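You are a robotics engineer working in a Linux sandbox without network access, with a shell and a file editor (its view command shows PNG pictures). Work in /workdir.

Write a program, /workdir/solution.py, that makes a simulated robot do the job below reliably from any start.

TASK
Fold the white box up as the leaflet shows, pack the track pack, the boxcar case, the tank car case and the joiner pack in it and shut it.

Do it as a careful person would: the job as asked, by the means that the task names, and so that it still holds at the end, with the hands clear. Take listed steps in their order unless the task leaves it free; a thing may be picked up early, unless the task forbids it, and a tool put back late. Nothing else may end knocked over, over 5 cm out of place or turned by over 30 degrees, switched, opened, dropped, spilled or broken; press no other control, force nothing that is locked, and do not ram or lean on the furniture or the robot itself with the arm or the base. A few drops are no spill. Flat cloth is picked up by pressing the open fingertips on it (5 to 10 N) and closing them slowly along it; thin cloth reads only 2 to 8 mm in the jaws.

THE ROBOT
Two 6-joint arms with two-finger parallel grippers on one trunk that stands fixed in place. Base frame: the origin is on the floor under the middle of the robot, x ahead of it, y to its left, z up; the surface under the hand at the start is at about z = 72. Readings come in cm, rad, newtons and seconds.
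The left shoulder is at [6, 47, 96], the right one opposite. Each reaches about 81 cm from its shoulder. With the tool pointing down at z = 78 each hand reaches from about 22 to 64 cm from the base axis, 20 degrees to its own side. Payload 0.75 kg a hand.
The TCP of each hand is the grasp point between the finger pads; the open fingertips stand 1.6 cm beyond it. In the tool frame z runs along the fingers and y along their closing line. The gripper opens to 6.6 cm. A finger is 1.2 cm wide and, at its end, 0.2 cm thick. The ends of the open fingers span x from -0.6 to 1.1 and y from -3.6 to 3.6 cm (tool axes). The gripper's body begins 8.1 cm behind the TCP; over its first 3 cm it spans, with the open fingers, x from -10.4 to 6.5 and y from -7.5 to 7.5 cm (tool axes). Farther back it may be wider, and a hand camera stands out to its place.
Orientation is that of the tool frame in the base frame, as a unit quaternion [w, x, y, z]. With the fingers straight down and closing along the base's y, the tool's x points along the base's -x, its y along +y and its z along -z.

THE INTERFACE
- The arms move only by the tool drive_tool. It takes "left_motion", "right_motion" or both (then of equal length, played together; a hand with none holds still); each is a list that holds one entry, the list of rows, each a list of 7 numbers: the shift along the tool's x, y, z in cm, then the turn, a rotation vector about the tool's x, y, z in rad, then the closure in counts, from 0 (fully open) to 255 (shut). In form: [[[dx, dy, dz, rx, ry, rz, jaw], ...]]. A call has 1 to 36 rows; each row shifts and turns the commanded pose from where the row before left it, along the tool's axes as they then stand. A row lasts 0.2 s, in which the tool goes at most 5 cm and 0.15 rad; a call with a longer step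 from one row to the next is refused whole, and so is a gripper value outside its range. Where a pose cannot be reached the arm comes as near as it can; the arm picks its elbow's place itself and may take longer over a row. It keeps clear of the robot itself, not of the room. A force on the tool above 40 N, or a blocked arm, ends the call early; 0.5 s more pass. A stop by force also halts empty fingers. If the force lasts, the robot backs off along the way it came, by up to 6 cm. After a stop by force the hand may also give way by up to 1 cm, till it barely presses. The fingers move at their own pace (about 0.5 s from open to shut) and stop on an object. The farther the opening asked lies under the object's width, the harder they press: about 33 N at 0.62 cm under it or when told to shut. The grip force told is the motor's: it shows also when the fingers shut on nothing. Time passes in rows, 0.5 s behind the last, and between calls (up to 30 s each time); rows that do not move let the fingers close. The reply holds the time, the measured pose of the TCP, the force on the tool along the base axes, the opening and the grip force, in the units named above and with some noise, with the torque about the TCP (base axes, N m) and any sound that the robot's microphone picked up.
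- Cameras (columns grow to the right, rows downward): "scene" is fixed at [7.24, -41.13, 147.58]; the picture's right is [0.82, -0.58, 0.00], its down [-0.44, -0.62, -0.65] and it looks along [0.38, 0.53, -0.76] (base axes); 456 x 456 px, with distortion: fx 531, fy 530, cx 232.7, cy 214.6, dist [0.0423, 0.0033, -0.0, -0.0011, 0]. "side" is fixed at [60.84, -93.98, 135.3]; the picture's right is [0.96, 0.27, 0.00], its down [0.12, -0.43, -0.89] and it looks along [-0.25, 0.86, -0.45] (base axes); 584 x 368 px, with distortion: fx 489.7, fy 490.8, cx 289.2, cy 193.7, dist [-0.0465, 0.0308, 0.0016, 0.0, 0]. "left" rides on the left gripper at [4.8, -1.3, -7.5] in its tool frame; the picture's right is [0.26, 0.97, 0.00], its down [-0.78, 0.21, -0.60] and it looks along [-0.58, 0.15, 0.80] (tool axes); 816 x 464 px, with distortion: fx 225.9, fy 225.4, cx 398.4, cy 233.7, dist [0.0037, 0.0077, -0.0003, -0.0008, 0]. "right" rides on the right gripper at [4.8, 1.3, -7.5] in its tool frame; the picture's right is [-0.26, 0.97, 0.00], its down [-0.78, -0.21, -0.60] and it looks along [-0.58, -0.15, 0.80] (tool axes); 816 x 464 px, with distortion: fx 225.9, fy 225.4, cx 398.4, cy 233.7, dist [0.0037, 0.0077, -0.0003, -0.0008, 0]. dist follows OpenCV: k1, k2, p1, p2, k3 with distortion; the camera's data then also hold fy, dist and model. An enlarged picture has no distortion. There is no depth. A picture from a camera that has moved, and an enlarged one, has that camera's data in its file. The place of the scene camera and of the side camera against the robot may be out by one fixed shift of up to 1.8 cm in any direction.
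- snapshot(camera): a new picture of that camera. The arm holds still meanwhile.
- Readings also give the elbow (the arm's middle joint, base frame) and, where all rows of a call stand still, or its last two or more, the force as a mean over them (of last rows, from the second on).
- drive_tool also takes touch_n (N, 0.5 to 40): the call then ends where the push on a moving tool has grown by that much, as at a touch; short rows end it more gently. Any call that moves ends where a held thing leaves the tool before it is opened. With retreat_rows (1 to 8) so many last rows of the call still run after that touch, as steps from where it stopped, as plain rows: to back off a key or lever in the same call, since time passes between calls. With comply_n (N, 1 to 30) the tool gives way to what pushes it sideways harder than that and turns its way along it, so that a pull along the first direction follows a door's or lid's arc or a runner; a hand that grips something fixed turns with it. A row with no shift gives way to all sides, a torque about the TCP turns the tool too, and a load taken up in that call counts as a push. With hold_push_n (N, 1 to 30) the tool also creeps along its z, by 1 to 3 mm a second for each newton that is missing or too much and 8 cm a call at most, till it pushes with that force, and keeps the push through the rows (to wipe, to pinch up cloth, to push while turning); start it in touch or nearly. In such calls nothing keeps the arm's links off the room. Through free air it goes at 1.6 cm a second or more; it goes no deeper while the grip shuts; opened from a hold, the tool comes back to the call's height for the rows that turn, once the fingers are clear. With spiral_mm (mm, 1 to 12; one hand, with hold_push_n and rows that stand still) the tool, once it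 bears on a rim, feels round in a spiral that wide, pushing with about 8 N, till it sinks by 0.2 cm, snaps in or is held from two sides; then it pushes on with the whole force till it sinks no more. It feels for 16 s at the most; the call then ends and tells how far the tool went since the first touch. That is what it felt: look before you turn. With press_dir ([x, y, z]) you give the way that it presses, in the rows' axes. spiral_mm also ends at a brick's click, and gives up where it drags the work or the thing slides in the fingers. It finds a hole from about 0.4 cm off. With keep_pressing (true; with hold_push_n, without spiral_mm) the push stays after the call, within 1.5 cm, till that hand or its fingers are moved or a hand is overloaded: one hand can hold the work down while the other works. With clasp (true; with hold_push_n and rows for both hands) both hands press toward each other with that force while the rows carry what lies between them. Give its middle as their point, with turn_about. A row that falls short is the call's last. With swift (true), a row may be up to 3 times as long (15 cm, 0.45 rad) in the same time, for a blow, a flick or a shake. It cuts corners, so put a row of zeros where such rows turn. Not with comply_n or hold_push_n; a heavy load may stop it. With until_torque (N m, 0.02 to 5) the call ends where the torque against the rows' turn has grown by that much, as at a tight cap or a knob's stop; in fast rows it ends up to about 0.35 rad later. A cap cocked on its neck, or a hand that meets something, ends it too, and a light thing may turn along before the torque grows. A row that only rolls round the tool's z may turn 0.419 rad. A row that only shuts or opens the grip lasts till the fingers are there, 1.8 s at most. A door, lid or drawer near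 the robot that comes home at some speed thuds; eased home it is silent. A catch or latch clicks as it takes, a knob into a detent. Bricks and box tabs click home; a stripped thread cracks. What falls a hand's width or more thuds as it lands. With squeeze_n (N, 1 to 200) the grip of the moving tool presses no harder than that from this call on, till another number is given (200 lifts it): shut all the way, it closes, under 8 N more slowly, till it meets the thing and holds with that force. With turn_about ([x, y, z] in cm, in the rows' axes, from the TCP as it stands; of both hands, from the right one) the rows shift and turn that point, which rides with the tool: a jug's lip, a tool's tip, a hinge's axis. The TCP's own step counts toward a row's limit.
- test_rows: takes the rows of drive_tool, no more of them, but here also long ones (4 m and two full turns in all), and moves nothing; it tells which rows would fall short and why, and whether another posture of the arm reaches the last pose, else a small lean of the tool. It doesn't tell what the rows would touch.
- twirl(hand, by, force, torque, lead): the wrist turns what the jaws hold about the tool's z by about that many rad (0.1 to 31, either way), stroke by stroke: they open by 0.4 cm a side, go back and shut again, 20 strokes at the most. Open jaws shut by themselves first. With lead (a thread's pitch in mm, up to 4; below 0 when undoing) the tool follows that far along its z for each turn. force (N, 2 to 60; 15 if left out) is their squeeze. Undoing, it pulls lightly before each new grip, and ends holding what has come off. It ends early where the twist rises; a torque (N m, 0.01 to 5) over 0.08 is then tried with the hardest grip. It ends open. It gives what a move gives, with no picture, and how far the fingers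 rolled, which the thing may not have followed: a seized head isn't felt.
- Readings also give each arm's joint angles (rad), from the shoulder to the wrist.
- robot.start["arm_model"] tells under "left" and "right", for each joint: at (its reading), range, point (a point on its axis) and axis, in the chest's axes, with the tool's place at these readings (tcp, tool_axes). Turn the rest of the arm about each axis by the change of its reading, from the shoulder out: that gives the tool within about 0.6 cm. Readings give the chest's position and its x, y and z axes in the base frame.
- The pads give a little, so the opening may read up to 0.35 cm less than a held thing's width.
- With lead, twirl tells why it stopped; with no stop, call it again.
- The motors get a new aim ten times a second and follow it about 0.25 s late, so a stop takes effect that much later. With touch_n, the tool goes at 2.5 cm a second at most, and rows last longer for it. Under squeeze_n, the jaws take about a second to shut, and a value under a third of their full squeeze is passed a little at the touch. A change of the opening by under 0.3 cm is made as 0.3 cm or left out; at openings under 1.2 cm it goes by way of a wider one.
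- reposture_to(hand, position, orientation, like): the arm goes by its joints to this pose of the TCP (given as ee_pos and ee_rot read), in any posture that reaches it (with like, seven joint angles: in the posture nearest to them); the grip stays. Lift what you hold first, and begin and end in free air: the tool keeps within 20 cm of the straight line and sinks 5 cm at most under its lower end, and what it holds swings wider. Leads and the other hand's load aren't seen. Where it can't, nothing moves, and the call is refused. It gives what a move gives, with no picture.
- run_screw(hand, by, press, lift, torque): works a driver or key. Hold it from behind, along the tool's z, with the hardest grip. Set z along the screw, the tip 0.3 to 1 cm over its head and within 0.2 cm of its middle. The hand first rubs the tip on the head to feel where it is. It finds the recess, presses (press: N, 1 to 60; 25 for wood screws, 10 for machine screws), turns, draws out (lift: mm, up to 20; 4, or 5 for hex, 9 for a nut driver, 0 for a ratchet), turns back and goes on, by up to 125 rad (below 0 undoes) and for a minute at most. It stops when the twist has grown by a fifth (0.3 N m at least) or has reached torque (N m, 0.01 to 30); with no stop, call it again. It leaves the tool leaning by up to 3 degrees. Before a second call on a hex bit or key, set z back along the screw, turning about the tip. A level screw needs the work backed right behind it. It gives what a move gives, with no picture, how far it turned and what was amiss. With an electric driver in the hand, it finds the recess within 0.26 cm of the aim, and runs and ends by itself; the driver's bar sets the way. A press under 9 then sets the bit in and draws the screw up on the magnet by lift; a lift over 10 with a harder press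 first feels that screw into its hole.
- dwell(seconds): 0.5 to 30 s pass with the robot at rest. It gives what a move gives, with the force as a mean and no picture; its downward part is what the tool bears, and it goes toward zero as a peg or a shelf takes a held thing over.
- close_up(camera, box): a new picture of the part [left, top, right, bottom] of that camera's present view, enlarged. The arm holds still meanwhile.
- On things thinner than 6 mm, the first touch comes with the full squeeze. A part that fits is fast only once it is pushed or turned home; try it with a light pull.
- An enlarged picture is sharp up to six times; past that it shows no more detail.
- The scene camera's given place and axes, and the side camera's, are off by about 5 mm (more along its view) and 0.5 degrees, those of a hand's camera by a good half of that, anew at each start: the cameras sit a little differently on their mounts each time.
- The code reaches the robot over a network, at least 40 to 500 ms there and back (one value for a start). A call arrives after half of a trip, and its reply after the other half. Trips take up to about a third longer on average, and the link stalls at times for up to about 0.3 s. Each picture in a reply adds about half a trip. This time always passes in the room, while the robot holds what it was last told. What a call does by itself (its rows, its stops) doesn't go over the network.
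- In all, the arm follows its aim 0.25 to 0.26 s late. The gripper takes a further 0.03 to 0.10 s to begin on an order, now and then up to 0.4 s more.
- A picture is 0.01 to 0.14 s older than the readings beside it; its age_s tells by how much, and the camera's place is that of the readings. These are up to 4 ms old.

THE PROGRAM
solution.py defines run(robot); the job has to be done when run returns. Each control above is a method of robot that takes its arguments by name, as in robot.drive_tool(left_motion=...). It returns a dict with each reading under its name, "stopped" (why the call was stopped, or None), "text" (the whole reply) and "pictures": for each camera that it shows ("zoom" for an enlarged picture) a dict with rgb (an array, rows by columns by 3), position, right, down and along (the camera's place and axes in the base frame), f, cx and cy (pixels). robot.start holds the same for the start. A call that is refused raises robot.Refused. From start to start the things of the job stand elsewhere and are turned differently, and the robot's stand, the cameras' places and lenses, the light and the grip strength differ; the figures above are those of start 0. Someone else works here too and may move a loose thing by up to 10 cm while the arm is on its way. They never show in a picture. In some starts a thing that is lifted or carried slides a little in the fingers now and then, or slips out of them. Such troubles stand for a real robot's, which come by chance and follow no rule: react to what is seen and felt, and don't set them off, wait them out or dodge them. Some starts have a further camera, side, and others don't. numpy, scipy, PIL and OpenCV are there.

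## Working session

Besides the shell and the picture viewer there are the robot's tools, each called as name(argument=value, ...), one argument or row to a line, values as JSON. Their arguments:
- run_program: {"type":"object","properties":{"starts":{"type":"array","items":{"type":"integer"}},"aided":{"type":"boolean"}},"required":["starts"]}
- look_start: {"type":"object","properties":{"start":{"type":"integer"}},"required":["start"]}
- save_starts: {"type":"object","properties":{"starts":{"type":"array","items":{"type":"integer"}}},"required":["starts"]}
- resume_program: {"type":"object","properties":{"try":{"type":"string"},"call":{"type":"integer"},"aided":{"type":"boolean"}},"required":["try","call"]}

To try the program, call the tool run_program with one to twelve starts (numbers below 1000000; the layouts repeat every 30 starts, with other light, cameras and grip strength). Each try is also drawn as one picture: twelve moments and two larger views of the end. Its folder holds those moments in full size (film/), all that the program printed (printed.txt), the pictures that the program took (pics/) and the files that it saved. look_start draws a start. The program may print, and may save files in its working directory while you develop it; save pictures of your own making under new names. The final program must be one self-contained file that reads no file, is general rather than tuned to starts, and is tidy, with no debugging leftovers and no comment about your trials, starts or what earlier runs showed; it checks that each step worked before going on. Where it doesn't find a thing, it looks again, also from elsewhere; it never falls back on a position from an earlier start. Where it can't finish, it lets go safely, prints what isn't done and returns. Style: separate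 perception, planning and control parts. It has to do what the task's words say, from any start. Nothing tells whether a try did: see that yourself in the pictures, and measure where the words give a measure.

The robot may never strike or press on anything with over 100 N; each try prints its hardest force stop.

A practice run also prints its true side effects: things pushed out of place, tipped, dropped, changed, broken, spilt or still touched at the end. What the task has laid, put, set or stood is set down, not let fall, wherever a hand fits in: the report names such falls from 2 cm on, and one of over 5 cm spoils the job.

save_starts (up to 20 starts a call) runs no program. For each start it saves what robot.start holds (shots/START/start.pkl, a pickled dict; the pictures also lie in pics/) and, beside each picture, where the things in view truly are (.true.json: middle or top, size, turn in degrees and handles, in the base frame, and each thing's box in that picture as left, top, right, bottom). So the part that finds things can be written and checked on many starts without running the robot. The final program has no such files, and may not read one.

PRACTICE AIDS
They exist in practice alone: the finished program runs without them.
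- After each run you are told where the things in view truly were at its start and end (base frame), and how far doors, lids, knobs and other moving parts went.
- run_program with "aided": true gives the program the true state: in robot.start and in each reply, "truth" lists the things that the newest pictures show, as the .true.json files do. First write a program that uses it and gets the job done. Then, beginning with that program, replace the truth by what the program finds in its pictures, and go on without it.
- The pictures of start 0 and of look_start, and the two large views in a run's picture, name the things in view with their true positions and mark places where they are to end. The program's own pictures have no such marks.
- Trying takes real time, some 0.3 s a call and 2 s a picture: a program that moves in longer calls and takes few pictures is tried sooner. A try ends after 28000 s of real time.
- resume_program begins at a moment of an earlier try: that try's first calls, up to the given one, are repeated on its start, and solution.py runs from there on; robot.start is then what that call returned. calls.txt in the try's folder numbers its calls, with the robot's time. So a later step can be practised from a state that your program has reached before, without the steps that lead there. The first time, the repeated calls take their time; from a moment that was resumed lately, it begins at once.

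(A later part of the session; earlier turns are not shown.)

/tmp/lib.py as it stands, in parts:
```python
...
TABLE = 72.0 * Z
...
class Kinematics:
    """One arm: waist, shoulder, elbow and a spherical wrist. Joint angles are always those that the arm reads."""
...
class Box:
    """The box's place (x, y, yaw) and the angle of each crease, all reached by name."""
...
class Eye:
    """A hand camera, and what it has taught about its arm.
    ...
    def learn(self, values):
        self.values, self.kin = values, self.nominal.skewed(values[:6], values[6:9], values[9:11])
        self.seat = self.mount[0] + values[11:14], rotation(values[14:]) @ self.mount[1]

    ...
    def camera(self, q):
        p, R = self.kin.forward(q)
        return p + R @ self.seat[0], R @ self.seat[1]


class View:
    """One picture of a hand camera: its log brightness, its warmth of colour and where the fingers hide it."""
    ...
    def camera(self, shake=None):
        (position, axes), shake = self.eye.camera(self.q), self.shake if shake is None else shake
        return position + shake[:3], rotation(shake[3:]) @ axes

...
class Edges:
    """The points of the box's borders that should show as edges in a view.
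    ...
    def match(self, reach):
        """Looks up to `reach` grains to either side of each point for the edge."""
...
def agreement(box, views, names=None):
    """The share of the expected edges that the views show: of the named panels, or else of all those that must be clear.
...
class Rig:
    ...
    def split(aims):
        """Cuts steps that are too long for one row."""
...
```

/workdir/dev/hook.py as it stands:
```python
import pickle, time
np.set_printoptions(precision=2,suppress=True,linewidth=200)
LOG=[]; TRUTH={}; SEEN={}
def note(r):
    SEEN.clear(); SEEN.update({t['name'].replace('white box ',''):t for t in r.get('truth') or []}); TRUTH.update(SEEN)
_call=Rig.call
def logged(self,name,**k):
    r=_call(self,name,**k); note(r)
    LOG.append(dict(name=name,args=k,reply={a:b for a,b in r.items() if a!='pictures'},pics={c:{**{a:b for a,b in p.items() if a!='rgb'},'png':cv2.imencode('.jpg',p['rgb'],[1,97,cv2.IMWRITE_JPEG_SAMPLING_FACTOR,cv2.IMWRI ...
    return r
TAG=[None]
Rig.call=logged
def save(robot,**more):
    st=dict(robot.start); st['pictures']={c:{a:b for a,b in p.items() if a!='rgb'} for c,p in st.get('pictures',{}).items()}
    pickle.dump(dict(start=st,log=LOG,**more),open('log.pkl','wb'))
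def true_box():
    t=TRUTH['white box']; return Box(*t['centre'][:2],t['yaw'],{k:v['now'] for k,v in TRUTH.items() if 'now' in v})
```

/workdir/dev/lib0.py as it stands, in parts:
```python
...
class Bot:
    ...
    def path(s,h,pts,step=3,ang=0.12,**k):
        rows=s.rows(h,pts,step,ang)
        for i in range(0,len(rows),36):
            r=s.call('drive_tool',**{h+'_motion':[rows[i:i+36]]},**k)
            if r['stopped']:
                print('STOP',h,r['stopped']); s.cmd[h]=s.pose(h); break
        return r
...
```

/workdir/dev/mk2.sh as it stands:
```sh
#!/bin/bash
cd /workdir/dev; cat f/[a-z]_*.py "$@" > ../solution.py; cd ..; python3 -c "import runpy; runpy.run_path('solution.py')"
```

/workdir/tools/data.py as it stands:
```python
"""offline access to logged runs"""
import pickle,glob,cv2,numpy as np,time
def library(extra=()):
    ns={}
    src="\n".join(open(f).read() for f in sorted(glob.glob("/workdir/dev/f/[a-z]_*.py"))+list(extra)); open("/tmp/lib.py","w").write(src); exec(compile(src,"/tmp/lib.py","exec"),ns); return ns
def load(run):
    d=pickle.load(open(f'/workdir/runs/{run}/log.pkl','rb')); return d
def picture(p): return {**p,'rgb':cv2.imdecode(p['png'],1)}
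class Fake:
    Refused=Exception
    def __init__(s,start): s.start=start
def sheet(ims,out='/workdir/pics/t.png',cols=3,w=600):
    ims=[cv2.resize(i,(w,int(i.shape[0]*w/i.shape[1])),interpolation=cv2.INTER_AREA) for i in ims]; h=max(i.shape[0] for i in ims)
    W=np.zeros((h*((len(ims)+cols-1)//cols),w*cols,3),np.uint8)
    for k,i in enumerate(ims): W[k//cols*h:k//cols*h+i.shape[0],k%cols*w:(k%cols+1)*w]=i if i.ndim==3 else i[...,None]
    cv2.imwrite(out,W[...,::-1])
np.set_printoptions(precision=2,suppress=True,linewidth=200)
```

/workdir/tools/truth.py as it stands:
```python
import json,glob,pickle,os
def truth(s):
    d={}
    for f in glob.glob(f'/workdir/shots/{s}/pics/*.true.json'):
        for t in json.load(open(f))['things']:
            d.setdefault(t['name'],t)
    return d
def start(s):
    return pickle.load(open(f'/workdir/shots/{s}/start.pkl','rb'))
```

run_program(
  starts=[15,0,6,20],
  aided=true,
)

```text
start 15: the program ran to its end; ended at 288 s after 84 calls; force stops 0; side effects: none; picture: runs/062_start15/film.png
truly, at the start (base frame, cm): white box middle [36.1, 13.2, 72.1], turned 12.0 degrees; track pack middle [42.5, -18.4, 73.5], turned -91.0 degrees; white box inside top [36.1, 13.4, 72.2], turned 12.0 degrees; boxcar case middle [28.5, -17.6, 73.6], turned -90.0 degrees; tank car case middle [35.5, -18.0, 73.6], turned -97.0 degrees; joiner pack middle [49.4, -18.8, 73.6], turned -99.0 degrees; packing board middle [39.0, -18.2, 72.3], turned -93.0 degrees; white box front wall middle [38.4, 2.4, 72.1], turned to -0.0 degrees (shut 90.0, open 0.0); white box left side middle [24.6, 10.9, 72.1], turned to -0.0 degrees (shut 90.0, open 0.0); white box wall top middle [38.9, -0.4, 72.1], turned to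 -0.0 degrees (shut 90.0, open 0.0); white box left front ear middle [26.9, 0.0, 72.1], turned to -0.0 degrees (shut 90.0, open 0.0); white box back wall middle [33.8, 24.1, 72.1], turned to -0.0 degrees (shut 90.0, open 0.0); white box right side middle [47.6, 15.6, 72.1], turned to -0.0 degrees (shut 90.0, open 0.0); white box inner wall middle [39.5, -3.1, 72.1], turned to 0.0 degrees (shut 90.0, open 0.0); white box left back ear middle [22.4, 21.6, 72.1], turned to 0.0 degrees (shut 90.0, open 0.0); white box right front ear middle [49.8, 4.7, 72.1], turned to -0.0 degrees (shut 90.0, open 0.0)
truly, at the end (base frame, cm): white box middle [36.1, 13.2, 72.1], turned 12.0 degrees; track pack middle [42.5, -18.4, 73.5], turned -91.0 degrees; white box inside top [36.1, 13.4, 72.2], turned 12.0 degrees; boxcar case middle [28.5, -17.6, 73.6], turned -90.0 degrees; tank car case middle [35.5, -18.0, 73.6], turned -97.0 degrees; joiner pack middle [49.4, -18.8, 73.6], turned -99.0 degrees; white box lid flap middle [29.6, 44.6, 72.1], turned to 0.0 degrees (shut 90.0, open 0.0); white box left lid wing middle [21.0, 32.7, 72.1], turned to 0.0 degrees (shut 90.0, open 0.0); white box lid middle [31.7, 34.6, 72.1], turned to 0.0 degrees (shut 90.0, open 0.0); white box right lid wing middle [42.2, 37.1, 72.1], turned to 0.0 degrees (shut 90.0, open 0.0); white box left back ear middle [22.4, 21.6, 72.1], turned to 0.0 degrees (shut 90.0, open 0.0); white box back wall middle [33.8, 24.1, 72.1], turned to -0.0 degrees (shut 90.0, open 0.0); packing board middle [39.0, -18.2, 72.3], turned -93.0 degrees; white box right back ear middle [45.3, 26.4, 72.1], turned to 0.0 degrees (shut 90.0, open 0.0); white box left side middle [24.6, 10.9, 72.1], turned to -0.0 degrees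 (shut 90.0, open 0.0); white box right side middle [47.6, 15.6, 72.1], turned to -0.0 degrees (shut 90.0, open 0.0)
truly, parts that move: white box front wall turns from 90 (shut) to 0 (open) degrees: -0 at the start, -0 to -0 on the way, -0 at the end; white box left side turns from 90 (shut) to 0 (open) degrees: -0 at the start, -0 to -0 on the way, -0 at the end; white box wall top turns from 90 (shut) to 0 (open) degrees: -0 at the start, -0 to -0 on the way, -0 at the end; white box left front ear turns from 90 (shut) to 0 (open) degrees: -0 at the start, -0 to -0 on the way, -0 at the end; white box back wall turns from 90 (shut) to 0 (open) degrees: -0 at the start, -0 to -0 on the way, -0 at the end; white box right side turns from 90 (shut) to 0 (open) degrees: -0 at the start, -0 to -0 on the way, -0 at the end; white box inner wall turns from 90 (shut) to 0 (open) degrees: 0 at the start, 0 to 0 on the way, 0 at the end; white box left back ear turns from 90 (shut) to 0 (open) degrees: 0 at the start, 0 to 0 on the way, 0 at the end
Surveying: a pose was out of reach
Surveying: a pose was out of reach
Surveying: a pose was out of reach
Surveying: a pose was out of reach
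undone ['raise the side walls', 'fold the ears in', 'latch the front wall', 'crease the wings and the tuck flap', 'raise the back wall', 'pack the box', 'shut the lid']

start 0: the program ran to its end; ended at 192 s after 59 calls; force stops 0; side effects: none; picture: runs/062_start0/film.png
truly, at the start (base frame, cm): white box middle [40.9, 17.2, 72.1], turned -7.0 degrees; track pack middle [47.3, -13.9, 73.5], turned -94.0 degrees; white box inside top [40.9, 17.3, 72.2], turned -7.0 degrees; boxcar case middle [33.3, -12.4, 73.6], turned -93.0 degrees; tank car case middle [40.3, -13.2, 73.6], turned -100.0 degrees; joiner pack middle [54.2, -14.7, 73.6], turned -102.0 degrees; packing board middle [43.8, -13.5, 72.3], turned -96.0 degrees; white box left front ear middle [27.9, 7.5, 72.1], turned to -0.0 degrees (shut 90.0, open 0.0); white box left side middle [29.2, 18.6, 72.1], turned to 0.0 degrees (shut 90.0, open 0.0); white box front wall middle [39.5, 6.2, 72.1], turned to -0.0 degrees (shut 90.0, open 0.0); white box wall top middle [39.2, 3.3, 72.1], turned to -0.0 degrees (shut 90.0, open 0.0); white box inner wall middle [38.9, 0.6, 72.1], turned to -0.0 degrees (shut 90.0, open 0.0); white box left back ear middle [30.6, 29.5, 72.1], turned to 0.0 degrees (shut 90.0, open 0.0); white box back wall middle [42.2, 28.1, 72.1], turned to -0.0 degrees (shut 90.0, open 0.0); white box right front ear middle [51.1, 4.7, 72.1], turned to -0.0 degrees (shut 90.0, open 0.0); white box right side middle [52.5, 15.8, 72.1], turned to 0.0 degrees (shut 90.0, open 0.0)
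truly, at the end (base frame, cm): white box middle [40.9, 17.2, 72.1], turned -7.0 degrees; track pack middle [47.3, -13.9, 73.5], turned -94.0 degrees; white box inside top [40.9, 17.3, 72.2], turned -7.0 degrees; boxcar case middle [33.3, -12.4, 73.6], turned -93.0 degrees; tank car case middle [40.3, -13.2, 73.6], turned -100.0 degrees; joiner pack middle [54.2, -14.7, 73.6], turned -102.0 degrees; white box left lid wing middle [32.8, 40.4, 72.1], turned to 0.0 degrees (shut 90.0, open 0.0); white box left back ear middle [30.6, 29.5, 72.1], turned to 0.0 degrees (shut 90.0, open 0.0); white box lid middle [43.5, 38.8, 72.1], turned to 0.0 degrees (shut 90.0, open 0.0); white box left side middle [29.2, 18.6, 72.1], turned to 0.0 degrees (shut 90.0, open 0.0); white box back wall middle [42.2, 28.1, 72.1], turned to -0.0 degrees (shut 90.0, open 0.0); white box lid flap middle [44.7, 49.0, 72.1], turned to 0.0 degrees (shut 90.0, open 0.0); packing board middle [43.8, -13.5, 72.3], turned -96.0 degrees; white box right lid wing middle [54.2, 37.9, 72.1], turned to 0.0 degrees (shut 90.0, open 0.0); white box left front ear middle [27.9, 7.5, 72.1], turned to -0.0 degrees (shut 90.0, open 0.0); white box right back ear middle [53.8, 26.7, 72.1], turned to 0.0 degrees (shut 90.0, open 0.0)
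truly, parts that move: white box left front ear turns from 90 (shut) to 0 (open) degrees: -0 at the start, -0 to -0 on the way, -0 at the end; white box left side turns from 90 (shut) to 0 (open) degrees: 0 at the start, 0 to 0 on the way, 0 at the end; white box front wall turns from 90 (shut) to 0 (open) degrees: -0 at the start, -0 to -0 on the way, -0 at the end; white box wall top turns from 90 (shut) to 0 (open) degrees: -0 at the start, -0 to -0 on the way, -0 at the end; white box inner wall turns from 90 (shut) to 0 (open) degrees: -0 at the start, -0 to -0 on the way, -0 at the end; white box left back ear turns from 90 (shut) to 0 (open) degrees: 0 at the start, 0 to 0 on the way, 0 at the end; white box back wall turns from 90 (shut) to 0 (open) degrees: -0 at the start, -0 to -0 on the way, -0 at the end; white box right front ear turns from 90 (shut) to 0 (open) degrees: -0 at the start, -0 to -0 on the way, -0 at the end
Surveying: a pose was out of reach
Surveying: a pose was out of reach
Surveying: a pose was out of reach
Surveying: a pose was out of reach
undone ['raise the side walls', 'fold the ears in', 'latch the front wall', 'crease the wings and the tuck flap', 'raise the back wall', 'pack the box', 'shut the lid']

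start 6: the program ran to its end; ended at 2225 s after 896 calls; force stops 0; side effects: none; picture: runs/062_start6/film.png
truly, at the start (base frame, cm): white box middle [32.6, 26.6, 72.1], turned 33.0 degrees; track pack middle [41.1, -11.0, 73.5], turned 132.0 degrees; white box inside top [32.5, 26.7, 72.2], turned 33.0 degrees; boxcar case middle [51.8, -1.9, 73.6], turned 133.0 degrees; tank car case middle [46.5, -6.4, 73.6], turned 126.0 degrees; joiner pack middle [35.8, -15.5, 73.6], turned 124.0 degrees; white box left front ear middle [28.9, 10.9, 72.1], turned to -0.0 degrees (shut 90.0, open 0.0); white box front wall middle [38.6, 17.3, 72.1], turned to -0.0 degrees (shut 90.0, open 0.0); white box wall top middle [40.2, 15.0, 72.1], turned to -0.0 degrees (shut 90.0, open 0.0); white box inner wall middle [41.7, 12.6, 72.1], turned to -0.0 degrees (shut 90.0, open 0.0); white box left side middle [22.8, 20.2, 72.1], turned to 0.0 degrees (shut 90.0, open 0.0); packing board middle [43.8, -8.7, 72.3], turned 130.0 degrees; white box right front ear middle [48.4, 23.6, 72.1], turned to -0.0 degrees (shut 90.0, open 0.0); white box right side middle [42.4, 33.0, 72.1], turned to -0.0 degrees (shut 90.0, open 0.0); white box left back ear middle [16.8, 29.5, 72.1], turned to 0.0 degrees (shut 90.0, open 0.0); white box back wall middle [26.5, 35.9, 72.1], turned to -0.0 degrees (shut 90.0, open 0.0)
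truly, at the end (base frame, cm): white box middle [29.9, 7.4, 72.1], turned 0.0 degrees; track pack middle [41.1, -11.0, 73.5], turned 132.0 degrees; white box inside top [29.9, 7.5, 72.2], turned 0.0 degrees; boxcar case middle [51.8, -1.9, 73.6], turned 133.0 degrees; tank car case middle [46.5, -6.4, 73.6], turned 126.0 degrees; joiner pack middle [32.5, 12.0, 73.2], turned 0.0 degrees; white box lid flap middle [30.0, 31.9, 88.3], turned to 49.7 degrees (shut 90.0, open 0.0); white box left lid wing middle [21.4, 25.0, 82.4], turned to 95.4 degrees (shut 90.0, open 0.0); white box lid middle [30.0, 26.1, 80.6], turned to 7.2 degrees (shut 90.0, open 0.0); white box left back ear middle [23.5, 15.6, 74.8], turned to 90.4 degrees (shut 90.0, open 0.0); white box left side middle [20.7, 7.4, 74.7], turned to 88.3 degrees (shut 90.0, open 0.0); white box right lid wing middle [38.4, 24.9, 82.3], turned to 100.6 degrees (shut 90.0, open 0.0); white box wall top middle [29.9, -0.9, 77.3], turned to 89.3 degrees (shut 90.0, open 0.0); white box back wall middle [29.9, 18.0, 73.6], turned to 35.4 degrees (shut 90.0, open 0.0); white box right back ear middle [36.3, 15.6, 74.7], turned to 90.5 degrees (shut 90.0, open 0.0); white box inner wall middle [29.9, -0.6, 74.7], turned to 89.9 degrees (shut 90.0, open 0.0)
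truly, parts that move: white box left front ear turns from 90 (shut) to 0 (open) degrees: -0 at the start, -36 to 0.5 on the way, -31 at the end; white box front wall turns from 90 (shut) to 0 (open) degrees: -0 at the start, -2.7 to 90.5 on the way, 89.4 at the end; white box wall top turns from 90 (shut) to 0 (open) degrees: -0 at the start, -0.3 to 103.3 on the way, 89.3 at the end; white box inner wall turns from 90 (shut) to 0 (open) degrees: -0 at the start, -0.1 to 105.8 on the way, 89.9 at the end; white box left side turns from 90 (shut) to 0 (open) degrees: 0 at the start, 0 to 152.7 on the way, 88.3 at the end; white box right front ear turns from 90 (shut) to 0 (open) degrees: -0 at the start, -61.3 to 158 on the way, 89.6 at the end; white box right side turns from 90 (shut) to 0 (open) degrees: -0 at the start, -0 to 156.8 on the way, 90.1 at the end; white box left back ear turns from 90 (shut) to 0 (open) degrees: 0 at the start, -34.3 to 157.5 on the way, 90.4 at the end
Surveying: a pose was out of reach
Surveying: a pose was out of reach
Trying to fold the ears in: a pose was out of reach
CRASH

start 20: the program ran to its end; ended at 315 s after 85 calls; force stops 0; side effects: none; picture: runs/062_start20/film.png
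truly, at the start (base frame, cm): white box middle [50.6, 23.8, 72.1], turned 6.0 degrees; track pack middle [49.8, -6.3, 73.5], turned 72.0 degrees; white box inside top [50.6, 24.0, 72.2], turned 6.0 degrees; boxcar case middle [63.0, -11.1, 73.6], turned 73.0 degrees; tank car case middle [56.4, -8.7, 73.6], turned 66.0 degrees; joiner pack middle [43.3, -3.8, 73.6], turned 64.0 degrees; white box left side middle [39.0, 22.6, 72.1], turned to 0.0 degrees (shut 90.0, open 0.0); packing board middle [53.1, -7.5, 72.3], turned 70.0 degrees; white box left front ear middle [40.2, 11.5, 72.1], turned to -0.0 degrees (shut 90.0, open 0.0); white box left back ear middle [37.9, 33.6, 72.1], turned to 0.0 degrees (shut 90.0, open 0.0); white box inner wall middle [52.4, 7.2, 72.1], turned to -0.0 degrees (shut 90.0, open 0.0); white box front wall middle [51.8, 12.8, 72.1], turned to -0.0 degrees (shut 90.0, open 0.0); white box back wall middle [49.5, 34.9, 72.1], turned to -0.0 degrees (shut 90.0, open 0.0); white box wall top middle [52.1, 10.0, 72.1], turned to -0.0 degrees (shut 90.0, open 0.0); white box left lid wing middle [37.6, 44.7, 72.1], turned to 0.0 degrees (shut 90.0, open 0.0); white box right side middle [62.3, 25.1, 72.1], turned to 0.0 degrees (shut 90.0, open 0.0)
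truly, at the end (base frame, cm): white box middle [50.6, 23.8, 72.1], turned 6.0 degrees; track pack middle [49.8, -6.3, 73.5], turned 72.0 degrees; white box inside top [50.6, 24.0, 72.2], turned 6.0 degrees; boxcar case middle [63.0, -11.1, 73.6], turned 73.0 degrees; tank car case middle [56.4, -8.7, 73.6], turned 66.0 degrees; joiner pack middle [43.3, -3.8, 73.6], turned 64.0 degrees; white box left lid wing middle [37.6, 44.7, 72.1], turned to 0.0 degrees (shut 90.0, open 0.0); white box left back ear middle [37.9, 33.6, 72.1], turned to 0.0 degrees (shut 90.0, open 0.0); white box lid flap middle [47.3, 55.7, 72.1], turned to 0.0 degrees (shut 90.0, open 0.0); white box lid middle [48.4, 45.5, 72.1], turned to 0.0 degrees (shut 90.0, open 0.0); white box back wall middle [49.5, 34.9, 72.1], turned to -0.0 degrees (shut 90.0, open 0.0); white box left side middle [39.0, 22.6, 72.1], turned to 0.0 degrees (shut 90.0, open 0.0); white box right lid wing middle [59.1, 47.0, 72.1], turned to 0.0 degrees (shut 90.0, open 0.0)
truly, parts that move: white box left side turns from 90 (shut) to 0 (open) degrees: 0 at the start, 0 to 0 on the way, 0 at the end; white box left front ear turns from 90 (shut) to 0 (open) degrees: -0 at the start, -0 to -0 on the way, -0 at the end; white box left back ear turns from 90 (shut) to 0 (open) degrees: 0 at the start, 0 to 0 on the way, 0 at the end; white box inner wall turns from 90 (shut) to 0 (open) degrees: -0 at the start, -0 to -0 on the way, -0 at the end; white box front wall turns from 90 (shut) to 0 (open) degrees: -0 at the start, -0 to -0 on the way, -0 at the end; white box back wall turns from 90 (shut) to 0 (open) degrees: -0 at the start, -0 to -0 on the way, -0 at the end; white box wall top turns from 90 (shut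) to 0 (open) degrees: -0 at the start, -0 to -0 on the way, -0 at the end; white box left lid wing turns from 90 (shut) to 0 (open) degrees: 0 at the start, 0 to 0 on the way, 0 at the end
Surveying: a pose was out of reach
Surveying: a pose was out of reach
Surveying: a pose was out of reach
Surveying: a pose was out of reach
undone ['raise the side walls', 'fold the ears in', 'latch the front wall', 'crease the wings and the tuck flap', 'raise the back wall', 'pack the box', 'shut the lid']
```

```bash
cd /workdir; cat runs/062_start6/diag.txt | cut -c1-190; python3 - <<'EOF'
import sys; sys.path.insert(0,'tools')
from data import *
import re
for n in (15,0,6,20):
    d=load(f'062_start{n}')
    for i,e in enumerate(d['log']):
        t=e['reply'].get('text','')
        if 'out of reach' in t: print(n,i,[l[:330] for l in t.split('\n') if 'out of reach' in l])
EOF
```

```text
#95 t349 survey [32.09 27.03 33.53] [32.6 26.6 33. ] edge 16.6 wall 84.0 [56.84 31.5  12.  ] {'boar': [43.6, -8.3, 40.5], 'join': [35.6, -15.2, -58.0], 'tank': [46.3, -6.1, -53.5], 'boxc': [
#95 t349 == raise_flap right side
#108 t393 lift rs l 3 1 False
#119 t415 lift rs l 3 1 True
#123 t425 obs 1 l 2 cpu0  x 31.5(-0.0) y 26.7(+0.0) yaw 33.5(-0.5) rs 5.3(+0.3)  
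#136 t459 obs 3 l 2 cpu0  x 31.0(+0.1) y 26.5(-0.1) yaw 33.5(+0.1) rs 26.0(-2.5)  
#150 t498 obs 5 l 2 cpu0  x 31.0(+0.1) y 26.5(-0.0) yaw 33.5(+0.3) rs 45.5(-0.9)  
#163 t528 obs 7 l 2 cpu0  x 31.0(+0.0) y 26.6(-0.0) yaw 33.5(+0.2) rs 64.0(-0.2)  
#185 t586 obs 9 l 4 cpu3  x 30.9(+0.1) y 26.5(-0.0) yaw 33.5(+0.2) rs 90.5(+0.2) rfe -31.9(-1.2) rbe -32.5(+0.0)  
#185 t586 == raise_flap left side
#185 t586 shift [30.97 26.52 33.72] [40. 28. 10.]
#198 t614 obs 11 l 2 cpu0  x 39.8(+0.0) y 28.1(-0.1) yaw 10.5(+0.0)  
#212 t650 lift ls l -3 1 True
#224 t675 obs 13 l 6 cpu5 FAIL the box does not look as expected x 39.9(-0.0) y 28.0(+0.0) yaw 10.5(-0.0) ls 0.4(+5.6)  
#237 t704 lift ls l -3 1 True
#249 t726 obs 15 l 6 cpu4 FAIL the box does not look as expected x 40.0(-0.0) y 27.9(+0.1) yaw 10.5(-0.8) ls 7.8(-1.8)  
#262 t761 obs 17 l 2 cpu1  x 40.2(-0.0) y 27.9(-0.1) yaw 10.5(-0.9) ls 26.3(+4.7)  
#283 t807 obs 19 l 6 cpu4 FAIL the box does not look as expected x 40.2(-0.0) y 27.8(-0.0) yaw 10.5(-0.9) ls 47.3(-1.8)  
#285 t816 app 20  [ 0.06 -0.01 -1.06]
#308 t871 obs 21 l 6 cpu9 FAIL the box does not look as expected x 40.4(-0.1) y 27.8(-0.0) yaw 9.5(-0.1) ls 86.4(-5.2) lfe -13.6(+13.6) lbe -13.6(+13.6)  
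#308 t871 == fold_ears
#317 t906 app 22 FAIL the box is no longer where it was [-0.29 -0.6   0.  ]
#347 t984 obs 24 l 6 cpu6  x 40.1(+0.1) y 28.4(-0.1) yaw 11.5(-0.7) rfe 91.9(-1.4) rbe 91.5(-1.4)  
#347 t984 shift [40.19 28.34 10.82] [37. 26.  0.]
#350 t998 app 25 FAIL the box is no longer where it was [ 0.11 -0.07 -0.71]
#370 t1034 obs 26 l 6 cpu3 FAIL the box does not look as expected x 36.7(+0.3) y 25.9(+0.1) yaw 0.5(-0.5)  
#383 t1070 TROUBLE a pose was out of reach ['fold_ears:1659', 'twist:1641']
#383 t1070 afresh
#399 t1108 obs 28 l 6 cpu3 FAIL the box does not look as expected x 36.8(+0.1) y 25.7(+0.6) yaw -0.5(+0.9) {'lfe': -10.0} 
#399 t1108 == fold_ears
#408 t1138 app 29 FAIL the box is no longer where it was [-0.2 -0.4 -1. ]
#430 t1194 obs 30 l 6 cpu5 FAIL the box does not look as expected x 36.8(+0.2) y 26.1(+0.0) yaw 0.5(+0.0) lbe 91.7(-1.7) {'lfe': -10.0} 
#430 t1194 == fold_front
#430 t1194 shift [36.8  26.07  0.53] [ 32.5  20.  -10. ]
#433 t1207 app 31 FAIL the box is no longer where it was [0. 0. 0.]
#453 t1243 obs 32 l 6 cpu3 FAIL the box does not look as expected x 32.5(+0.0) y 19.8(+0.2) yaw -9.5(-0.5) {'lfe': -10.0} 
#456 t1254 app 33 FAIL the box is no longer where it was [0. 0. 0.]
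#484 t1305 latch True 2
#492 t1328 obs 34 l 2 cpu0  x 33.1(+0.2) y 12.7(+0.1) yaw -4.5(-0.4) fw 89.5(-1.9) {'ls': 78.0, 'lfe': -14.0} 
#492 t1328 == raise_flap right lid wing
#492 t1328 shift [33.27 12.82 -4.86] [46. 18. 30.]
#506 t1356 obs 36 l 2 cpu0  x 45.1(-0.0) y 18.1(-0.0) yaw 27.5(+0.3) {'ls': 78.0} 
#522 t1392 lift rlw l 3 1 True
#527 t1406 obs 38 l 2 cpu0  x 44.2(-0.0) y 17.4(+0.0) yaw 28.5(+0.0) rlw 9.6(-2.5) {'ls': 78.0, 'lfe': -14.0} 
#542 t1448 obs 40 l 2 cpu0  x 43.8(-0.1) y 17.2(-0.0) yaw 28.5(+0.5) rlw 34.1(-1.7) {'ls': 78.0, 'lfe': -14.0} 
#557 t1489 obs 42 l 2 cpu0  x 43.8(-0.1) y 17.3(-0.1) yaw 29.5(-0.5) rlw 54.3(+0.1) {'ls': 78.0, 'lfe': -14.0} 
#583 t1550 obs 44 l 6 cpu6 FAIL the box does not look as expected x 43.9(-0.2) y 17.3(-0.1) yaw 28.5(+0.5) rlw 100.9(-12.2) {'ls': 78.0, 'lfe': -15.0} 
#583 t1550 == raise_flap left lid wing
#583 t1550 shift [43.88 17.34 28.53] [47.5 18.  10. ]
#596 t1579 obs 46 l 2 cpu0  x 47.5(-0.5) y 18.1(+0.0) yaw 10.5(-0.4) {'lfe': -29.0} 
#599 t1591 app 47 FAIL the box is no longer where it was [-0.46  0.01 -0.43]
#613 t1617 lift llw l -3 1 True
#625 t1640 obs 48 l 6 cpu5 FAIL the box does not look as expected x 47.5(+0.0) y 18.2(-0.1) yaw 10.5(+0.0) llw 10.5(-4.5) {'lfe': -30.0} 
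#646 t1688 obs 50 l 6 cpu5 FAIL the box does not look as expected x 47.5(+0.2) y 18.2(-0.1) yaw 10.5(-0.3) llw 33.2(-0.6) {'lfe': -30.0} 
#648 t1694 app 51 FAIL the box is no longer where it was [0. 0. 0.]
#667 t1730 obs 52 l 6 cpu5 FAIL the box does not look as expected x 47.6(-0.1) y 18.2(-0.0) yaw 10.5(+0.0) llw 49.7(+3.7) {'lfe': -30.0} 
#669 t1737 app 53 FAIL the box is no longer where it was [0. 0. 0.]
#692 t1781 obs 54 l 6 cpu6 FAIL the box does not look as expected x 47.6(-0.0) y 18.1(+0.1) yaw 10.5(+0.0) llw 95.6(-6.9) {'lfe': -30.0} 
#692 t1781 == raise_flap lid flap
#694 t1789 app 55  [ 0.06 -0.27 -0.42]
#705 t1811 lift lf l 0 1 True
#714 t1824 obs 56 l 4 cpu2  x 47.7(+0.1) y 17.9(+0.0) yaw 10.5(-0.4) lf 0.3(-3.0) {'lfe': -30.0} 
#716 t1830 app 57 FAIL the box is no longer where it was [ 0.09  0.03 -0.39]
#727 t1852 lift lf l 0 1 True
#736 t1864 obs 58 l 4 cpu1  x 47.9(+0.1) y 17.9(-0.0) yaw 10.5(-0.1) lf 0.4(-2.8) {'lfe': -30.0} 
#738 t1870 app 59 FAIL the box is no longer where it was [ 0.11 -0.01 -0.08]
#750 t1893 lift lf l 0 1 True
#755 t1901 obs 60 l 2 cpu0  x 48.0(+0.1) y 17.7(+0.1) yaw 10.5(-0.3) lf 9.8(-3.1) {'lfe': -30.0} 
#757 t1908 app 61 FAIL the box is no longer where it was [ 0.09  0.05 -0.27]
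#769 t1933 obs 62 l 2 cpu1  x 48.1(+0.0) y 17.6(+0.0) yaw 10.5(-0.2) lf 31.2(-6.0) {'lfe': -30.0} 
#771 t1941 app 63 FAIL the box is no longer where it was [ 0.02  0.01 -0.23]
#790 t1978 obs 64 l 6 cpu5 FAIL the box does not look as expected x 48.1(+0.0) y 17.6(+0.0) yaw 10.5(+0.0) lf 50.5(-5.6)  
#790 t1978 == raise_back
#790 t1978 shift [48.07 17.58 10.53] [35.5 14.  10. ]
#808 t2012 obs 66 l 4 cpu1  x 35.5(+0.3) y 14.0(+0.1) yaw 10.5(+0.6) {'lfe': -30.0} 
#812 t2032 app 67 FAIL the box is no longer where it was [0.3  0.13 0.64]
#842 t2109 obs 68 r 6 cpu10 FAIL the box does not look as expected x 35.8(-0.3) y 14.3(-0.3) yaw 9.5(+1.0) bw 35.8(+1.2) l 7.4(+0.6) {'lfe': -31.0} 
#846 t2123 spot joine True 2 [-0.1  -0.09  0.22] base 0.6 [72.6, 74.6] 0
#846 t2123 == stow joiner pack
#846 t2123 shift [35.8  14.26  9.53] [29.5  8.   0. ]
#862 t2158 obs 70 l 2 cpu0 BAD x 29.6(-1.6) y 7.7(+0.1) yaw 0.5(-0.4) {'lfe': -31.0} 
#867 t2179 spot joine True 1 [-0.08  0.03  0.42] base 0.6 [72.6, 74.6] 0
#896 t2225 obs 71 r 6 cpu3 FAIL the box does not look as expected x 29.6(+0.0) y 7.8(-0.1) yaw 0.5(+0.0) {'lfe': -31.0} 
Traceback (most recent call last):
  File "solution.py", line 1757, in spot_pack
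    place, clearness = PACKS[name].find(views, 0.3, near)
                       ~~~~~~~~~~~~~~~~^^^^^^^^^^^^^^^^^^
  File "solution.py", line 622, in find
    places, inner, outer = around(place, span, size), self.rim(base, -band), self.rim(base, band)
                           ~~~~~~^^^^^^^^^^^^^^^^^^^
  File "solution.py", line 456, in around
    return place + grid(*(np.arange(-a, a + b / 2, b) for a, b in zip(span, size)))
           ~~~~~~^~~~~~~~~~~~~~~~~~~~~~~~~~~~~~~~~~~~~~~~~~~~~~~~~~~~~~~~~~~~~~~~~~
ValueError: operands could not be broadcast together with shapes (4225,3) (1053,3) 
15 21 ["left hand out of reach, approached as far as the arm can: row 31 (row 31: the arm would meet the robot's body; short by 0.3 cm and 0.052 rad)"]
15 41 ["left hand out of reach, approached as far as the arm can: row 32 (row 32: the arm would meet the robot's body; short by 0.4 cm and 0.07 rad)"]
15 62 ["left hand out of reach, approached as far as the arm can: row 32 (row 32: the arm would meet the robot's body; short by 0.5 cm and 0.07 rad)"]
15 83 ["left hand out of reach, approached as far as the arm can: row 32 (row 32: the arm would meet the robot's body; short by 0.5 cm and 0.07 rad)"]
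0 15 ["left hand out of reach, approached as far as the arm can: row 32 (row 32: the arm would meet the robot's body; short by 0.3 cm and 0.087 rad)"]
0 29 ["left hand out of reach, approached as far as the arm can: row 32 (row 32: the arm would meet the robot's body; short by 0.2 cm and 0.087 rad)"]
0 44 ["left hand out of reach, approached as far as the arm can: row 32 (row 32: the arm would meet the robot's body; short by 0.2 cm and 0.052 rad)"]
0 58 ["left hand out of reach, approached as far as the arm can: row 32 (row 32: the arm would meet the robot's body; short by 0.3 cm and 0.07 rad)"]
6 18 ["left hand out of reach, approached as far as the arm can: row 31 (row 31: the arm would meet the robot's body; short by 0.3 cm and 0.105 rad)"]
6 35 ["left hand out of reach, approached as far as the arm can: row 31 (row 31: the arm would meet the robot's body; short by 0.3 cm and 0.105 rad)"]
6 382 ['left hand out of reach, approached as far as the arm can: row 3 (row 3: the arm would meet the other arm; short by 0.6 cm and 0.122 rad)']
20 21 ["left hand out of reach, approached as far as the arm can: row 35 (row 35: the arm would meet the robot's body; short by 0.4 cm and 0.087 rad)"]
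20 42 ["left hand out of reach, approached as far as the arm can: row 35 (row 35: the arm would meet the robot's body; short by 0.5 cm and 0.105 rad)"]
20 63 ["left hand out of reach, approached as far as the arm can: row 35 (row 35: the arm would meet the robot's body; short by 0.4 cm and 0.07 rad)"]
20 84 ["left hand out of reach, approached as far as the arm can: row 35 (row 35: the arm would meet the robot's body; short by 0.5 cm and 0.087 rad)"]
```

```bash
cat /tmp/mock/all.txt | cut -c1-170 | head -120
```

```text
LAYOUT 0
   !! fold_ears hands ('left', np.float64(0.3))
   !! fold_front hands ('left', np.float64(0.3))
   obs shut right 6 8.0s [38.6  4.9 -4.1] {'x': -0.1, 'y': -0.0, 'yaw': 0.1, 'back wall': -0.5, 'lid': 0.4}
undone [] robot 1590 calls 444 pics 137 cpu 70
LAYOUT 1
Traceback (most recent call last):
  File "/tmp/lib.py", line 1520, in pinch
    self.approach(arm, dict(backed(way.pose(self.box), 4.2), w=3.0))
    ~~~~~~~~~~~~~^^^^^^^^^^^^^^^^^^^^^^^^^^^^^^^^^^^^^^^^^^^^^^^^^^^
  File "/tmp/lib.py", line 1481, in approach
    raise Trouble('the box is no longer where it was')
Trouble: the box is no longer where it was
   !! survey0 room ('left', np.float64(-0.6), array([17., 56., 27.]))
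   !! fold_ears hands ('left', np.float64(-0.2))
   !! fold_front hands ('left', np.float64(0.3))
Trying to crease the wings and the tuck flap: the box is no longer where it was
   obs raise_flapleft lid wing left 2 0.7s [41.2  6.2 -2. ] {'x': -0.1, 'y': -0.0, 'yaw': -0.1, 'left lid wing': -2.1}
   !! stowjoiner pack box ('left', np.float64(0.2), array([51., 10.,  7.]))
Trying to shut the lid: the box is no longer where it was
LAYOUT 2
   !! fold_ears hands ('left', np.float64(-1.0))
   !! fold_front hands ('left', np.float64(0.3))
   obs raise_flapleft lid wing left 4 1.9s [ 34.1  21.  -22.5] {'x': -0.0, 'y': -0.1, 'yaw': 0.0, 'left lid wing': 1.5}
   obs shut right 2 1.6s [32.7 13.9 -0.8] {'x': 0.0, 'y': 0.0, 'yaw': -0.1, 'back wall': 0.5, 'lid': -0.8, 'lid flap': -2.5}
undone [] robot 1817 calls 503 pics 156 cpu 74
LAYOUT 3
Traceback (most recent call last):
  File "/tmp/lib.py", line 1490, in arrange
    place = self.room.site(self.box, needs, self.ways.movers(self.box), near)
  File "/tmp/lib.py", line 1016, in site
    raise Trouble('there is no room for the next step')
Trouble: there is no room for the next step
   !! fold_ears hands ('left', np.float64(0.3))
   obs raise_flapleft lid wing left 2 0.7s [ 39.7  20.  -20.7] {'x': 0.1, 'y': -0.1, 'yaw': -0.0, 'left lid wing': 7.8}
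Trying to pack the box: there is no room for the next step
Trying to pack the box: there is no room for the next step
LAYOUT 4
Traceback (most recent call last):
  File "/tmp/lib.py", line 1624, in raise_flap
    self.approach(way.arm, dict(way.aim(self.box).pose(1, 0, OPEN, 7), w=OPEN))
    ~~~~~~~~~~~~~^^^^^^^^^^^^^^^^^^^^^^^^^^^^^^^^^^^^^^^^^^^^^^^^^^^^^^^^^^^^^^
  File "/tmp/lib.py", line 1481, in approach
    raise Trouble('the box is no longer where it was')
Trouble: the box is no longer where it was
   !! fold_ears hands ('left', np.float64(0.2))
   !! fold_front hands ('left', np.float64(0.2))
Trying to crease the wings and the tuck flap: the box is no longer where it was
Trying to crease the wings and the tuck flap: the box is no longer where it was
LAYOUT 5
   !! fold_ears hands ('left', np.float64(-1.0))
   !! fold_front hands ('left', np.float64(0.1))
   obs raise_flapleft lid wing left 2 0.7s [49.5 15.4  4. ] {'x': 0.0, 'y': -0.1, 'yaw': 0.0, 'left lid wing': -23.5}
undone [] robot 1828 calls 497 pics 148 cpu 71
LAYOUT 6
   !! survey0 room ('left', np.float64(-0.0), array([37., 61., 31.]))
   obs raise_flapright side left 2 1.2s [32.8 26.  34.4] {'x': 0.0, 'y': -0.1, 'yaw': 0.0, 'right side': -3.5, 'right front ear': 0.3, 'right back ear': 1.4}
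   !! fold_ears hands ('left', np.float64(-1.0))
   !! fold_front hands ('left', np.float64(0.1))
   obs raise_flapleft lid wing left 2 1.2s [46.7 14.7 23.4] {'x': -0.0, 'y': -0.1, 'yaw': -0.0, 'left lid wing': -11.7}
   obs shut right 2 2.6s [30.2 10.1 -8. ] {'x': -0.0, 'y': 0.1, 'yaw': -0.0, 'back wall': 2.6, 'lid': -3.7, 'lid flap': 0.5}
undone [] robot 1715 calls 486 pics 145 cpu 88
LAYOUT 7
   !! fold_front hands ('left', np.float64(0.1))
   obs raise_flapright lid wing left 4 1.7s [37.4 10.1  6.5] {'x': -0.1, 'y': -0.1, 'yaw': 0.1, 'right lid wing': -0.1}
   obs shut right 6 8.9s [32.8  4.1 -6.7] {'x': -0.1, 'y': -0.1, 'yaw': 0.0, 'back wall': -0.3, 'lid': -1.2}
undone [] robot 1751 calls 494 pics 156 cpu 92
LAYOUT 8
   !! fold_ears hands ('left', np.float64(0.2))
   !! fold_ears room ('right', np.float64(0.1), array([26.,  7.,  4.]))
   !! fold_front hands ('left', np.float64(0.2))
   obs raise_flapleft lid wing left 2 1.1s [ 35.6   6.7 -12. ] {'x': -0.0, 'y': -0.1, 'yaw': -0.1, 'left lid wing': 10.4}
undone [] robot 1670 calls 472 pics 145 cpu 80
LAYOUT 9
Traceback (most recent call last):
  File "/tmp/lib.py", line 1624, in raise_flap
    self.approach(way.arm, dict(way.aim(self.box).pose(1, 0, OPEN, 7), w=OPEN))
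    ~~~~~~~~~~~~~^^^^^^^^^^^^^^^^^^^^^^^^^^^^^^^^^^^^^^^^^^^^^^^^^^^^^^^^^^^^^^
  File "/tmp/lib.py", line 1481, in approach
    raise Trouble('the box is no longer where it was')
Trouble: the box is no longer where it was
   !! survey0 room ('left', np.float64(-0.1), array([32., 64., 28.]))
   !! fold_ears hands ('left', np.float64(0.2))
   !! fold_front hands ('left', np.float64(0.3))
Trying to crease the wings and the tuck flap: the box is no longer where it was
Trying to crease the wings and the tuck flap: the box is no longer where it was
LAYOUT 10
Traceback (most recent call last):
  File "/tmp/lib.py", line 1266, in aims
    q = self.solve(self.p + (p - self.p) * t, self.R @ rotation(twist * t))
  File "/tmp/lib.py", line 1237, in solve
    raise Trouble(f'the {self.name} hand cannot reach {np.round(p, 1)}')
Trouble: the right hand cannot reach [ 59.2 -23.2   6.1]
   !! fold_ears hands ('left', np.float64(0.3))
   !! fold_front hands ('left', np.float64(0.1))
   obs raise_flapright lid wing left 4 2.0s [36.2  6.2 11.4] {'x': -0.1, 'y': -0.1, 'yaw': -0.0, 'right lid wing': 1.4}
   obs raise_flapleft lid wing left 2 0.8s [38.9  4.5 -4. ] {'x': -0.1, 'y': -0.1, 'yaw': 0.0, 'left lid wing': 7.9}
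Trying to pack the box: the right hand cannot reach [ 59.2 -23.2   6.1]
Trying to pack the box: the right hand cannot reach [ 59.2 -23.2   6.1]
LAYOUT 11
   obs fold_ears left 4 1.0s [37.  28.4 -9.4] {'x': -0.0, 'y': 0.1, 'yaw': 0.1}
   !! fold_ears hands ('left', np.float64(0.3))
   obs shut right 6 13.5s [31.2 15.9  5.6] {'x': -0.1, 'y': 0.3, 'yaw': -0.1, 'back wall': 1.6, 'lid': -2.2, 'lid flap': -0.1}
   obs shut right 4 3.1s [30.8 16.   5.3] {'x': 0.0, 'y': 0.1, 'yaw': 0.1, 'back wall': -0.9, 'lid': 0.6}
undone [] robot 1897 calls 523 pics 168 cpu 93
LAYOUT 12
   !! fold_ears hands ('left', np.float64(-1.0))
   !! fold_front hands ('left', np.float64(0.1))
   obs raise_flapleft lid wing left 2 1.0s [ 33.2  16.1 -34.5] {'x': -0.1, 'y': 0.0, 'yaw': -0.0, 'left lid wing': -19.8}
   obs raise_flapleft lid wing left 2 1.0s [ 32.9  16.2 -34.9] {'x': -0.1, 'y': 0.0, 'yaw': -0.0, 'left lid wing': -17.2}
undone [] robot 1859 calls 527 pics 163 cpu 82
LAYOUT 13
   !! fold_ears hands ('left', np.float64(0.3))
Trying to crease the wings and the tuck flap: the box is no longer where it was
   obs raise_flapright lid wing left 2 0.9s [46.5 14.4 35.7] {'x': -0.3, 'y': -0.1, 'yaw': 0.0, 'right lid wing': -3.0}
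   obs raise_flaplid flap left 4 1.8s [54.5 18.5 25.8] {'x': -0.2, 'y': -0.1, 'yaw': 0.1, 'lid flap': -0.6}
undone [] robot 1928 calls 528 pics 162 cpu 88
LAYOUT 14
   !! raise_flapright side links-room ('left', np.float64(3.0))
   !! fold_ears hands ('left', np.float64(0.2))
```

```bash
cd /workdir
cat > tools/obs.py <<'EOF'
"""replay of logged observations"""
import sys; sys.path.insert(0,'/workdir/tools')
from data import *
from truth import start
L=library(); globals().update(L)
_c={}
def run(name):
    if name not in _c: _c.clear(); _c[name]=load(name)
    return _c[name]
def eyes_of(d,o):
    out={}
    for h,a in o['arms'].items():
        e=Eye.__new__(Eye); e.nominal=Kinematics(d['start']['arm_model'][h],np.round(d['start']['chest position'])-TABLE); e.mount=a['mount']; e.grey=a['grey']; e.learn(a['values']); out[h]=e
    return out
def views_of(d,o,lo=None,hi=None):
    eyes=eyes_of(d,o); out=[]; last=None
    for i,e in enumerate(d['log'][:hi or o['n1']]):
        if 't' in e['reply']: last=e['reply']
        if i>=(o['n'] if lo is None else lo) and e['name']=='snapshot' and e['args']['camera'] in eyes:
            h=e['args']['camera']; out.append(View(picture(e['pics'][h]),eyes[h],last[h+'_grip_width']))
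    return out
def shape(st): return Box(st['x'],st['y'],st['yaw'],st)
def overlay(box,v,crop=True,gain=1.0,marks=True):
    im=v.picture['rgb'].astype(float); im=np.clip((im-128)*gain+128,0,255).astype(np.uint8); S=2; im=cv2.resize(im,None,fx=S,fy=S,interpolation=cv2.INTER_CUBIC)
    m=Edges(box,v).match(2)
    for p,s,a in zip(m.pixels,m.sign,m.agreeing):
        if marks: cv2.circle(im,tuple(((p+0.5)*S).astype(int)),2,((0,200,0) if s else (0,90,255)) if a else ((255,0,0) if s>0 else (255,0,255) if s<0 else (255,170,0)),-1)
    if crop and len(m.pixels):
        lo=np.maximum(m.pixels.min(0)-15,0); hi=np.minimum(m.pixels.max(0)+15,[816,464]); c=(lo+hi)/2; w=max(hi[0]-lo[0],(hi[1]-lo[1])*1.5); h=w/1.5
        x0=int(np.clip(c[0]-w/2,0,max(0,816-w))); y0=int(np.clip(c[1]-h/2,0,max(0,464-h))); im=im[y0*S:int(y0+h)*S,x0*S:int(x0+w)*S]
    return im
if __name__=='__main__':
    d=run(sys.argv[1]); ims=[]
    for a in sys.argv[2:]:
        k,_,sel=a.partition(':'); o=d['obs'][int(k)]; vs=views_of(d,o); b=shape(o['true'] or o['got'] or o['box'])
        for i in ([int(c) for c in sel] if sel else range(len(vs))): ims.append(overlay(b,vs[i])); print(k,i,round(agreement(b,[vs[i]]),2),vs[i].camera()[0])
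    sheet(ims,cols=2 if len(ims)<5 else 3,w=760 if len(ims)<5 else 600)
EOF
python3 tools/obs.py 062_start6 13:01 26:01; python3 - <<'EOF'
import sys; sys.path.insert(0,'/workdir/tools')
from obs import *
for n,i in ((15,21),(0,15),(6,18),(20,21),(6,382)):
    d=load(f'062_start{n}'); r=d['log'][i]['reply']; R=Rotation.from_quat(np.roll(r['left_ee_rot'],-1)).as_matrix(); print(n,r['left_ee_pos'],R[:,2],R[:,0],r['left_joint angles'],r['left_elbow'],len(d['log'][i]['args']['left_motion'][0]))
EOF
```

```text
13 0 0.43 [37.55 11.72 18.73]
13 1 0.42 [25.27 23.81 18.37]
26 0 0.22 [37.87 23.34 24.4 ]
26 1 0.48 [40.45 13.49 20.25]
15 [22.9, 43.23, 93.98] [ 0.62 -0.11 -0.78] [ 0.39 -0.82  0.42] [0.34, -1.143, 0.0, 2.857, -0.15, 0.766, 2.55] [-17.4, 55.3, 113.89] 36
0 [22.98, 38.55, 95.81] [ 0.61 -0.32 -0.72] [ 0.31 -0.75  0.59] [0.414, -1.126, 0.0, 2.831, 0.075, 0.677, 2.489] [-16.49, 56.89, 114.29] 35
6 [23.09, 44.05, 95.82] [ 0.68 -0.13 -0.72] [ 0.43 -0.72  0.54] [0.126, -1.243, 0.0, 2.85, 0.056, 0.77, 2.374] [-20.31, 50.31, 111.29] 35
20 [22.82, 49.13, 95.88] [ 0.69  0.09 -0.72] [0.49 0.66 0.56] [-0.098, -1.274, 0.0, 2.854, -0.035, 0.792, -2.457] [-20.81, 44.39, 110.4] 36
6 [28.0, 13.14, 77.07] [-0.   -0.03 -1.  ] [-0.07  1.   -0.03] [0.984, 0.511, 0.0, 1.895, 0.03, 0.717, -0.541] [17.01, 30.5, 119.29] 25
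```

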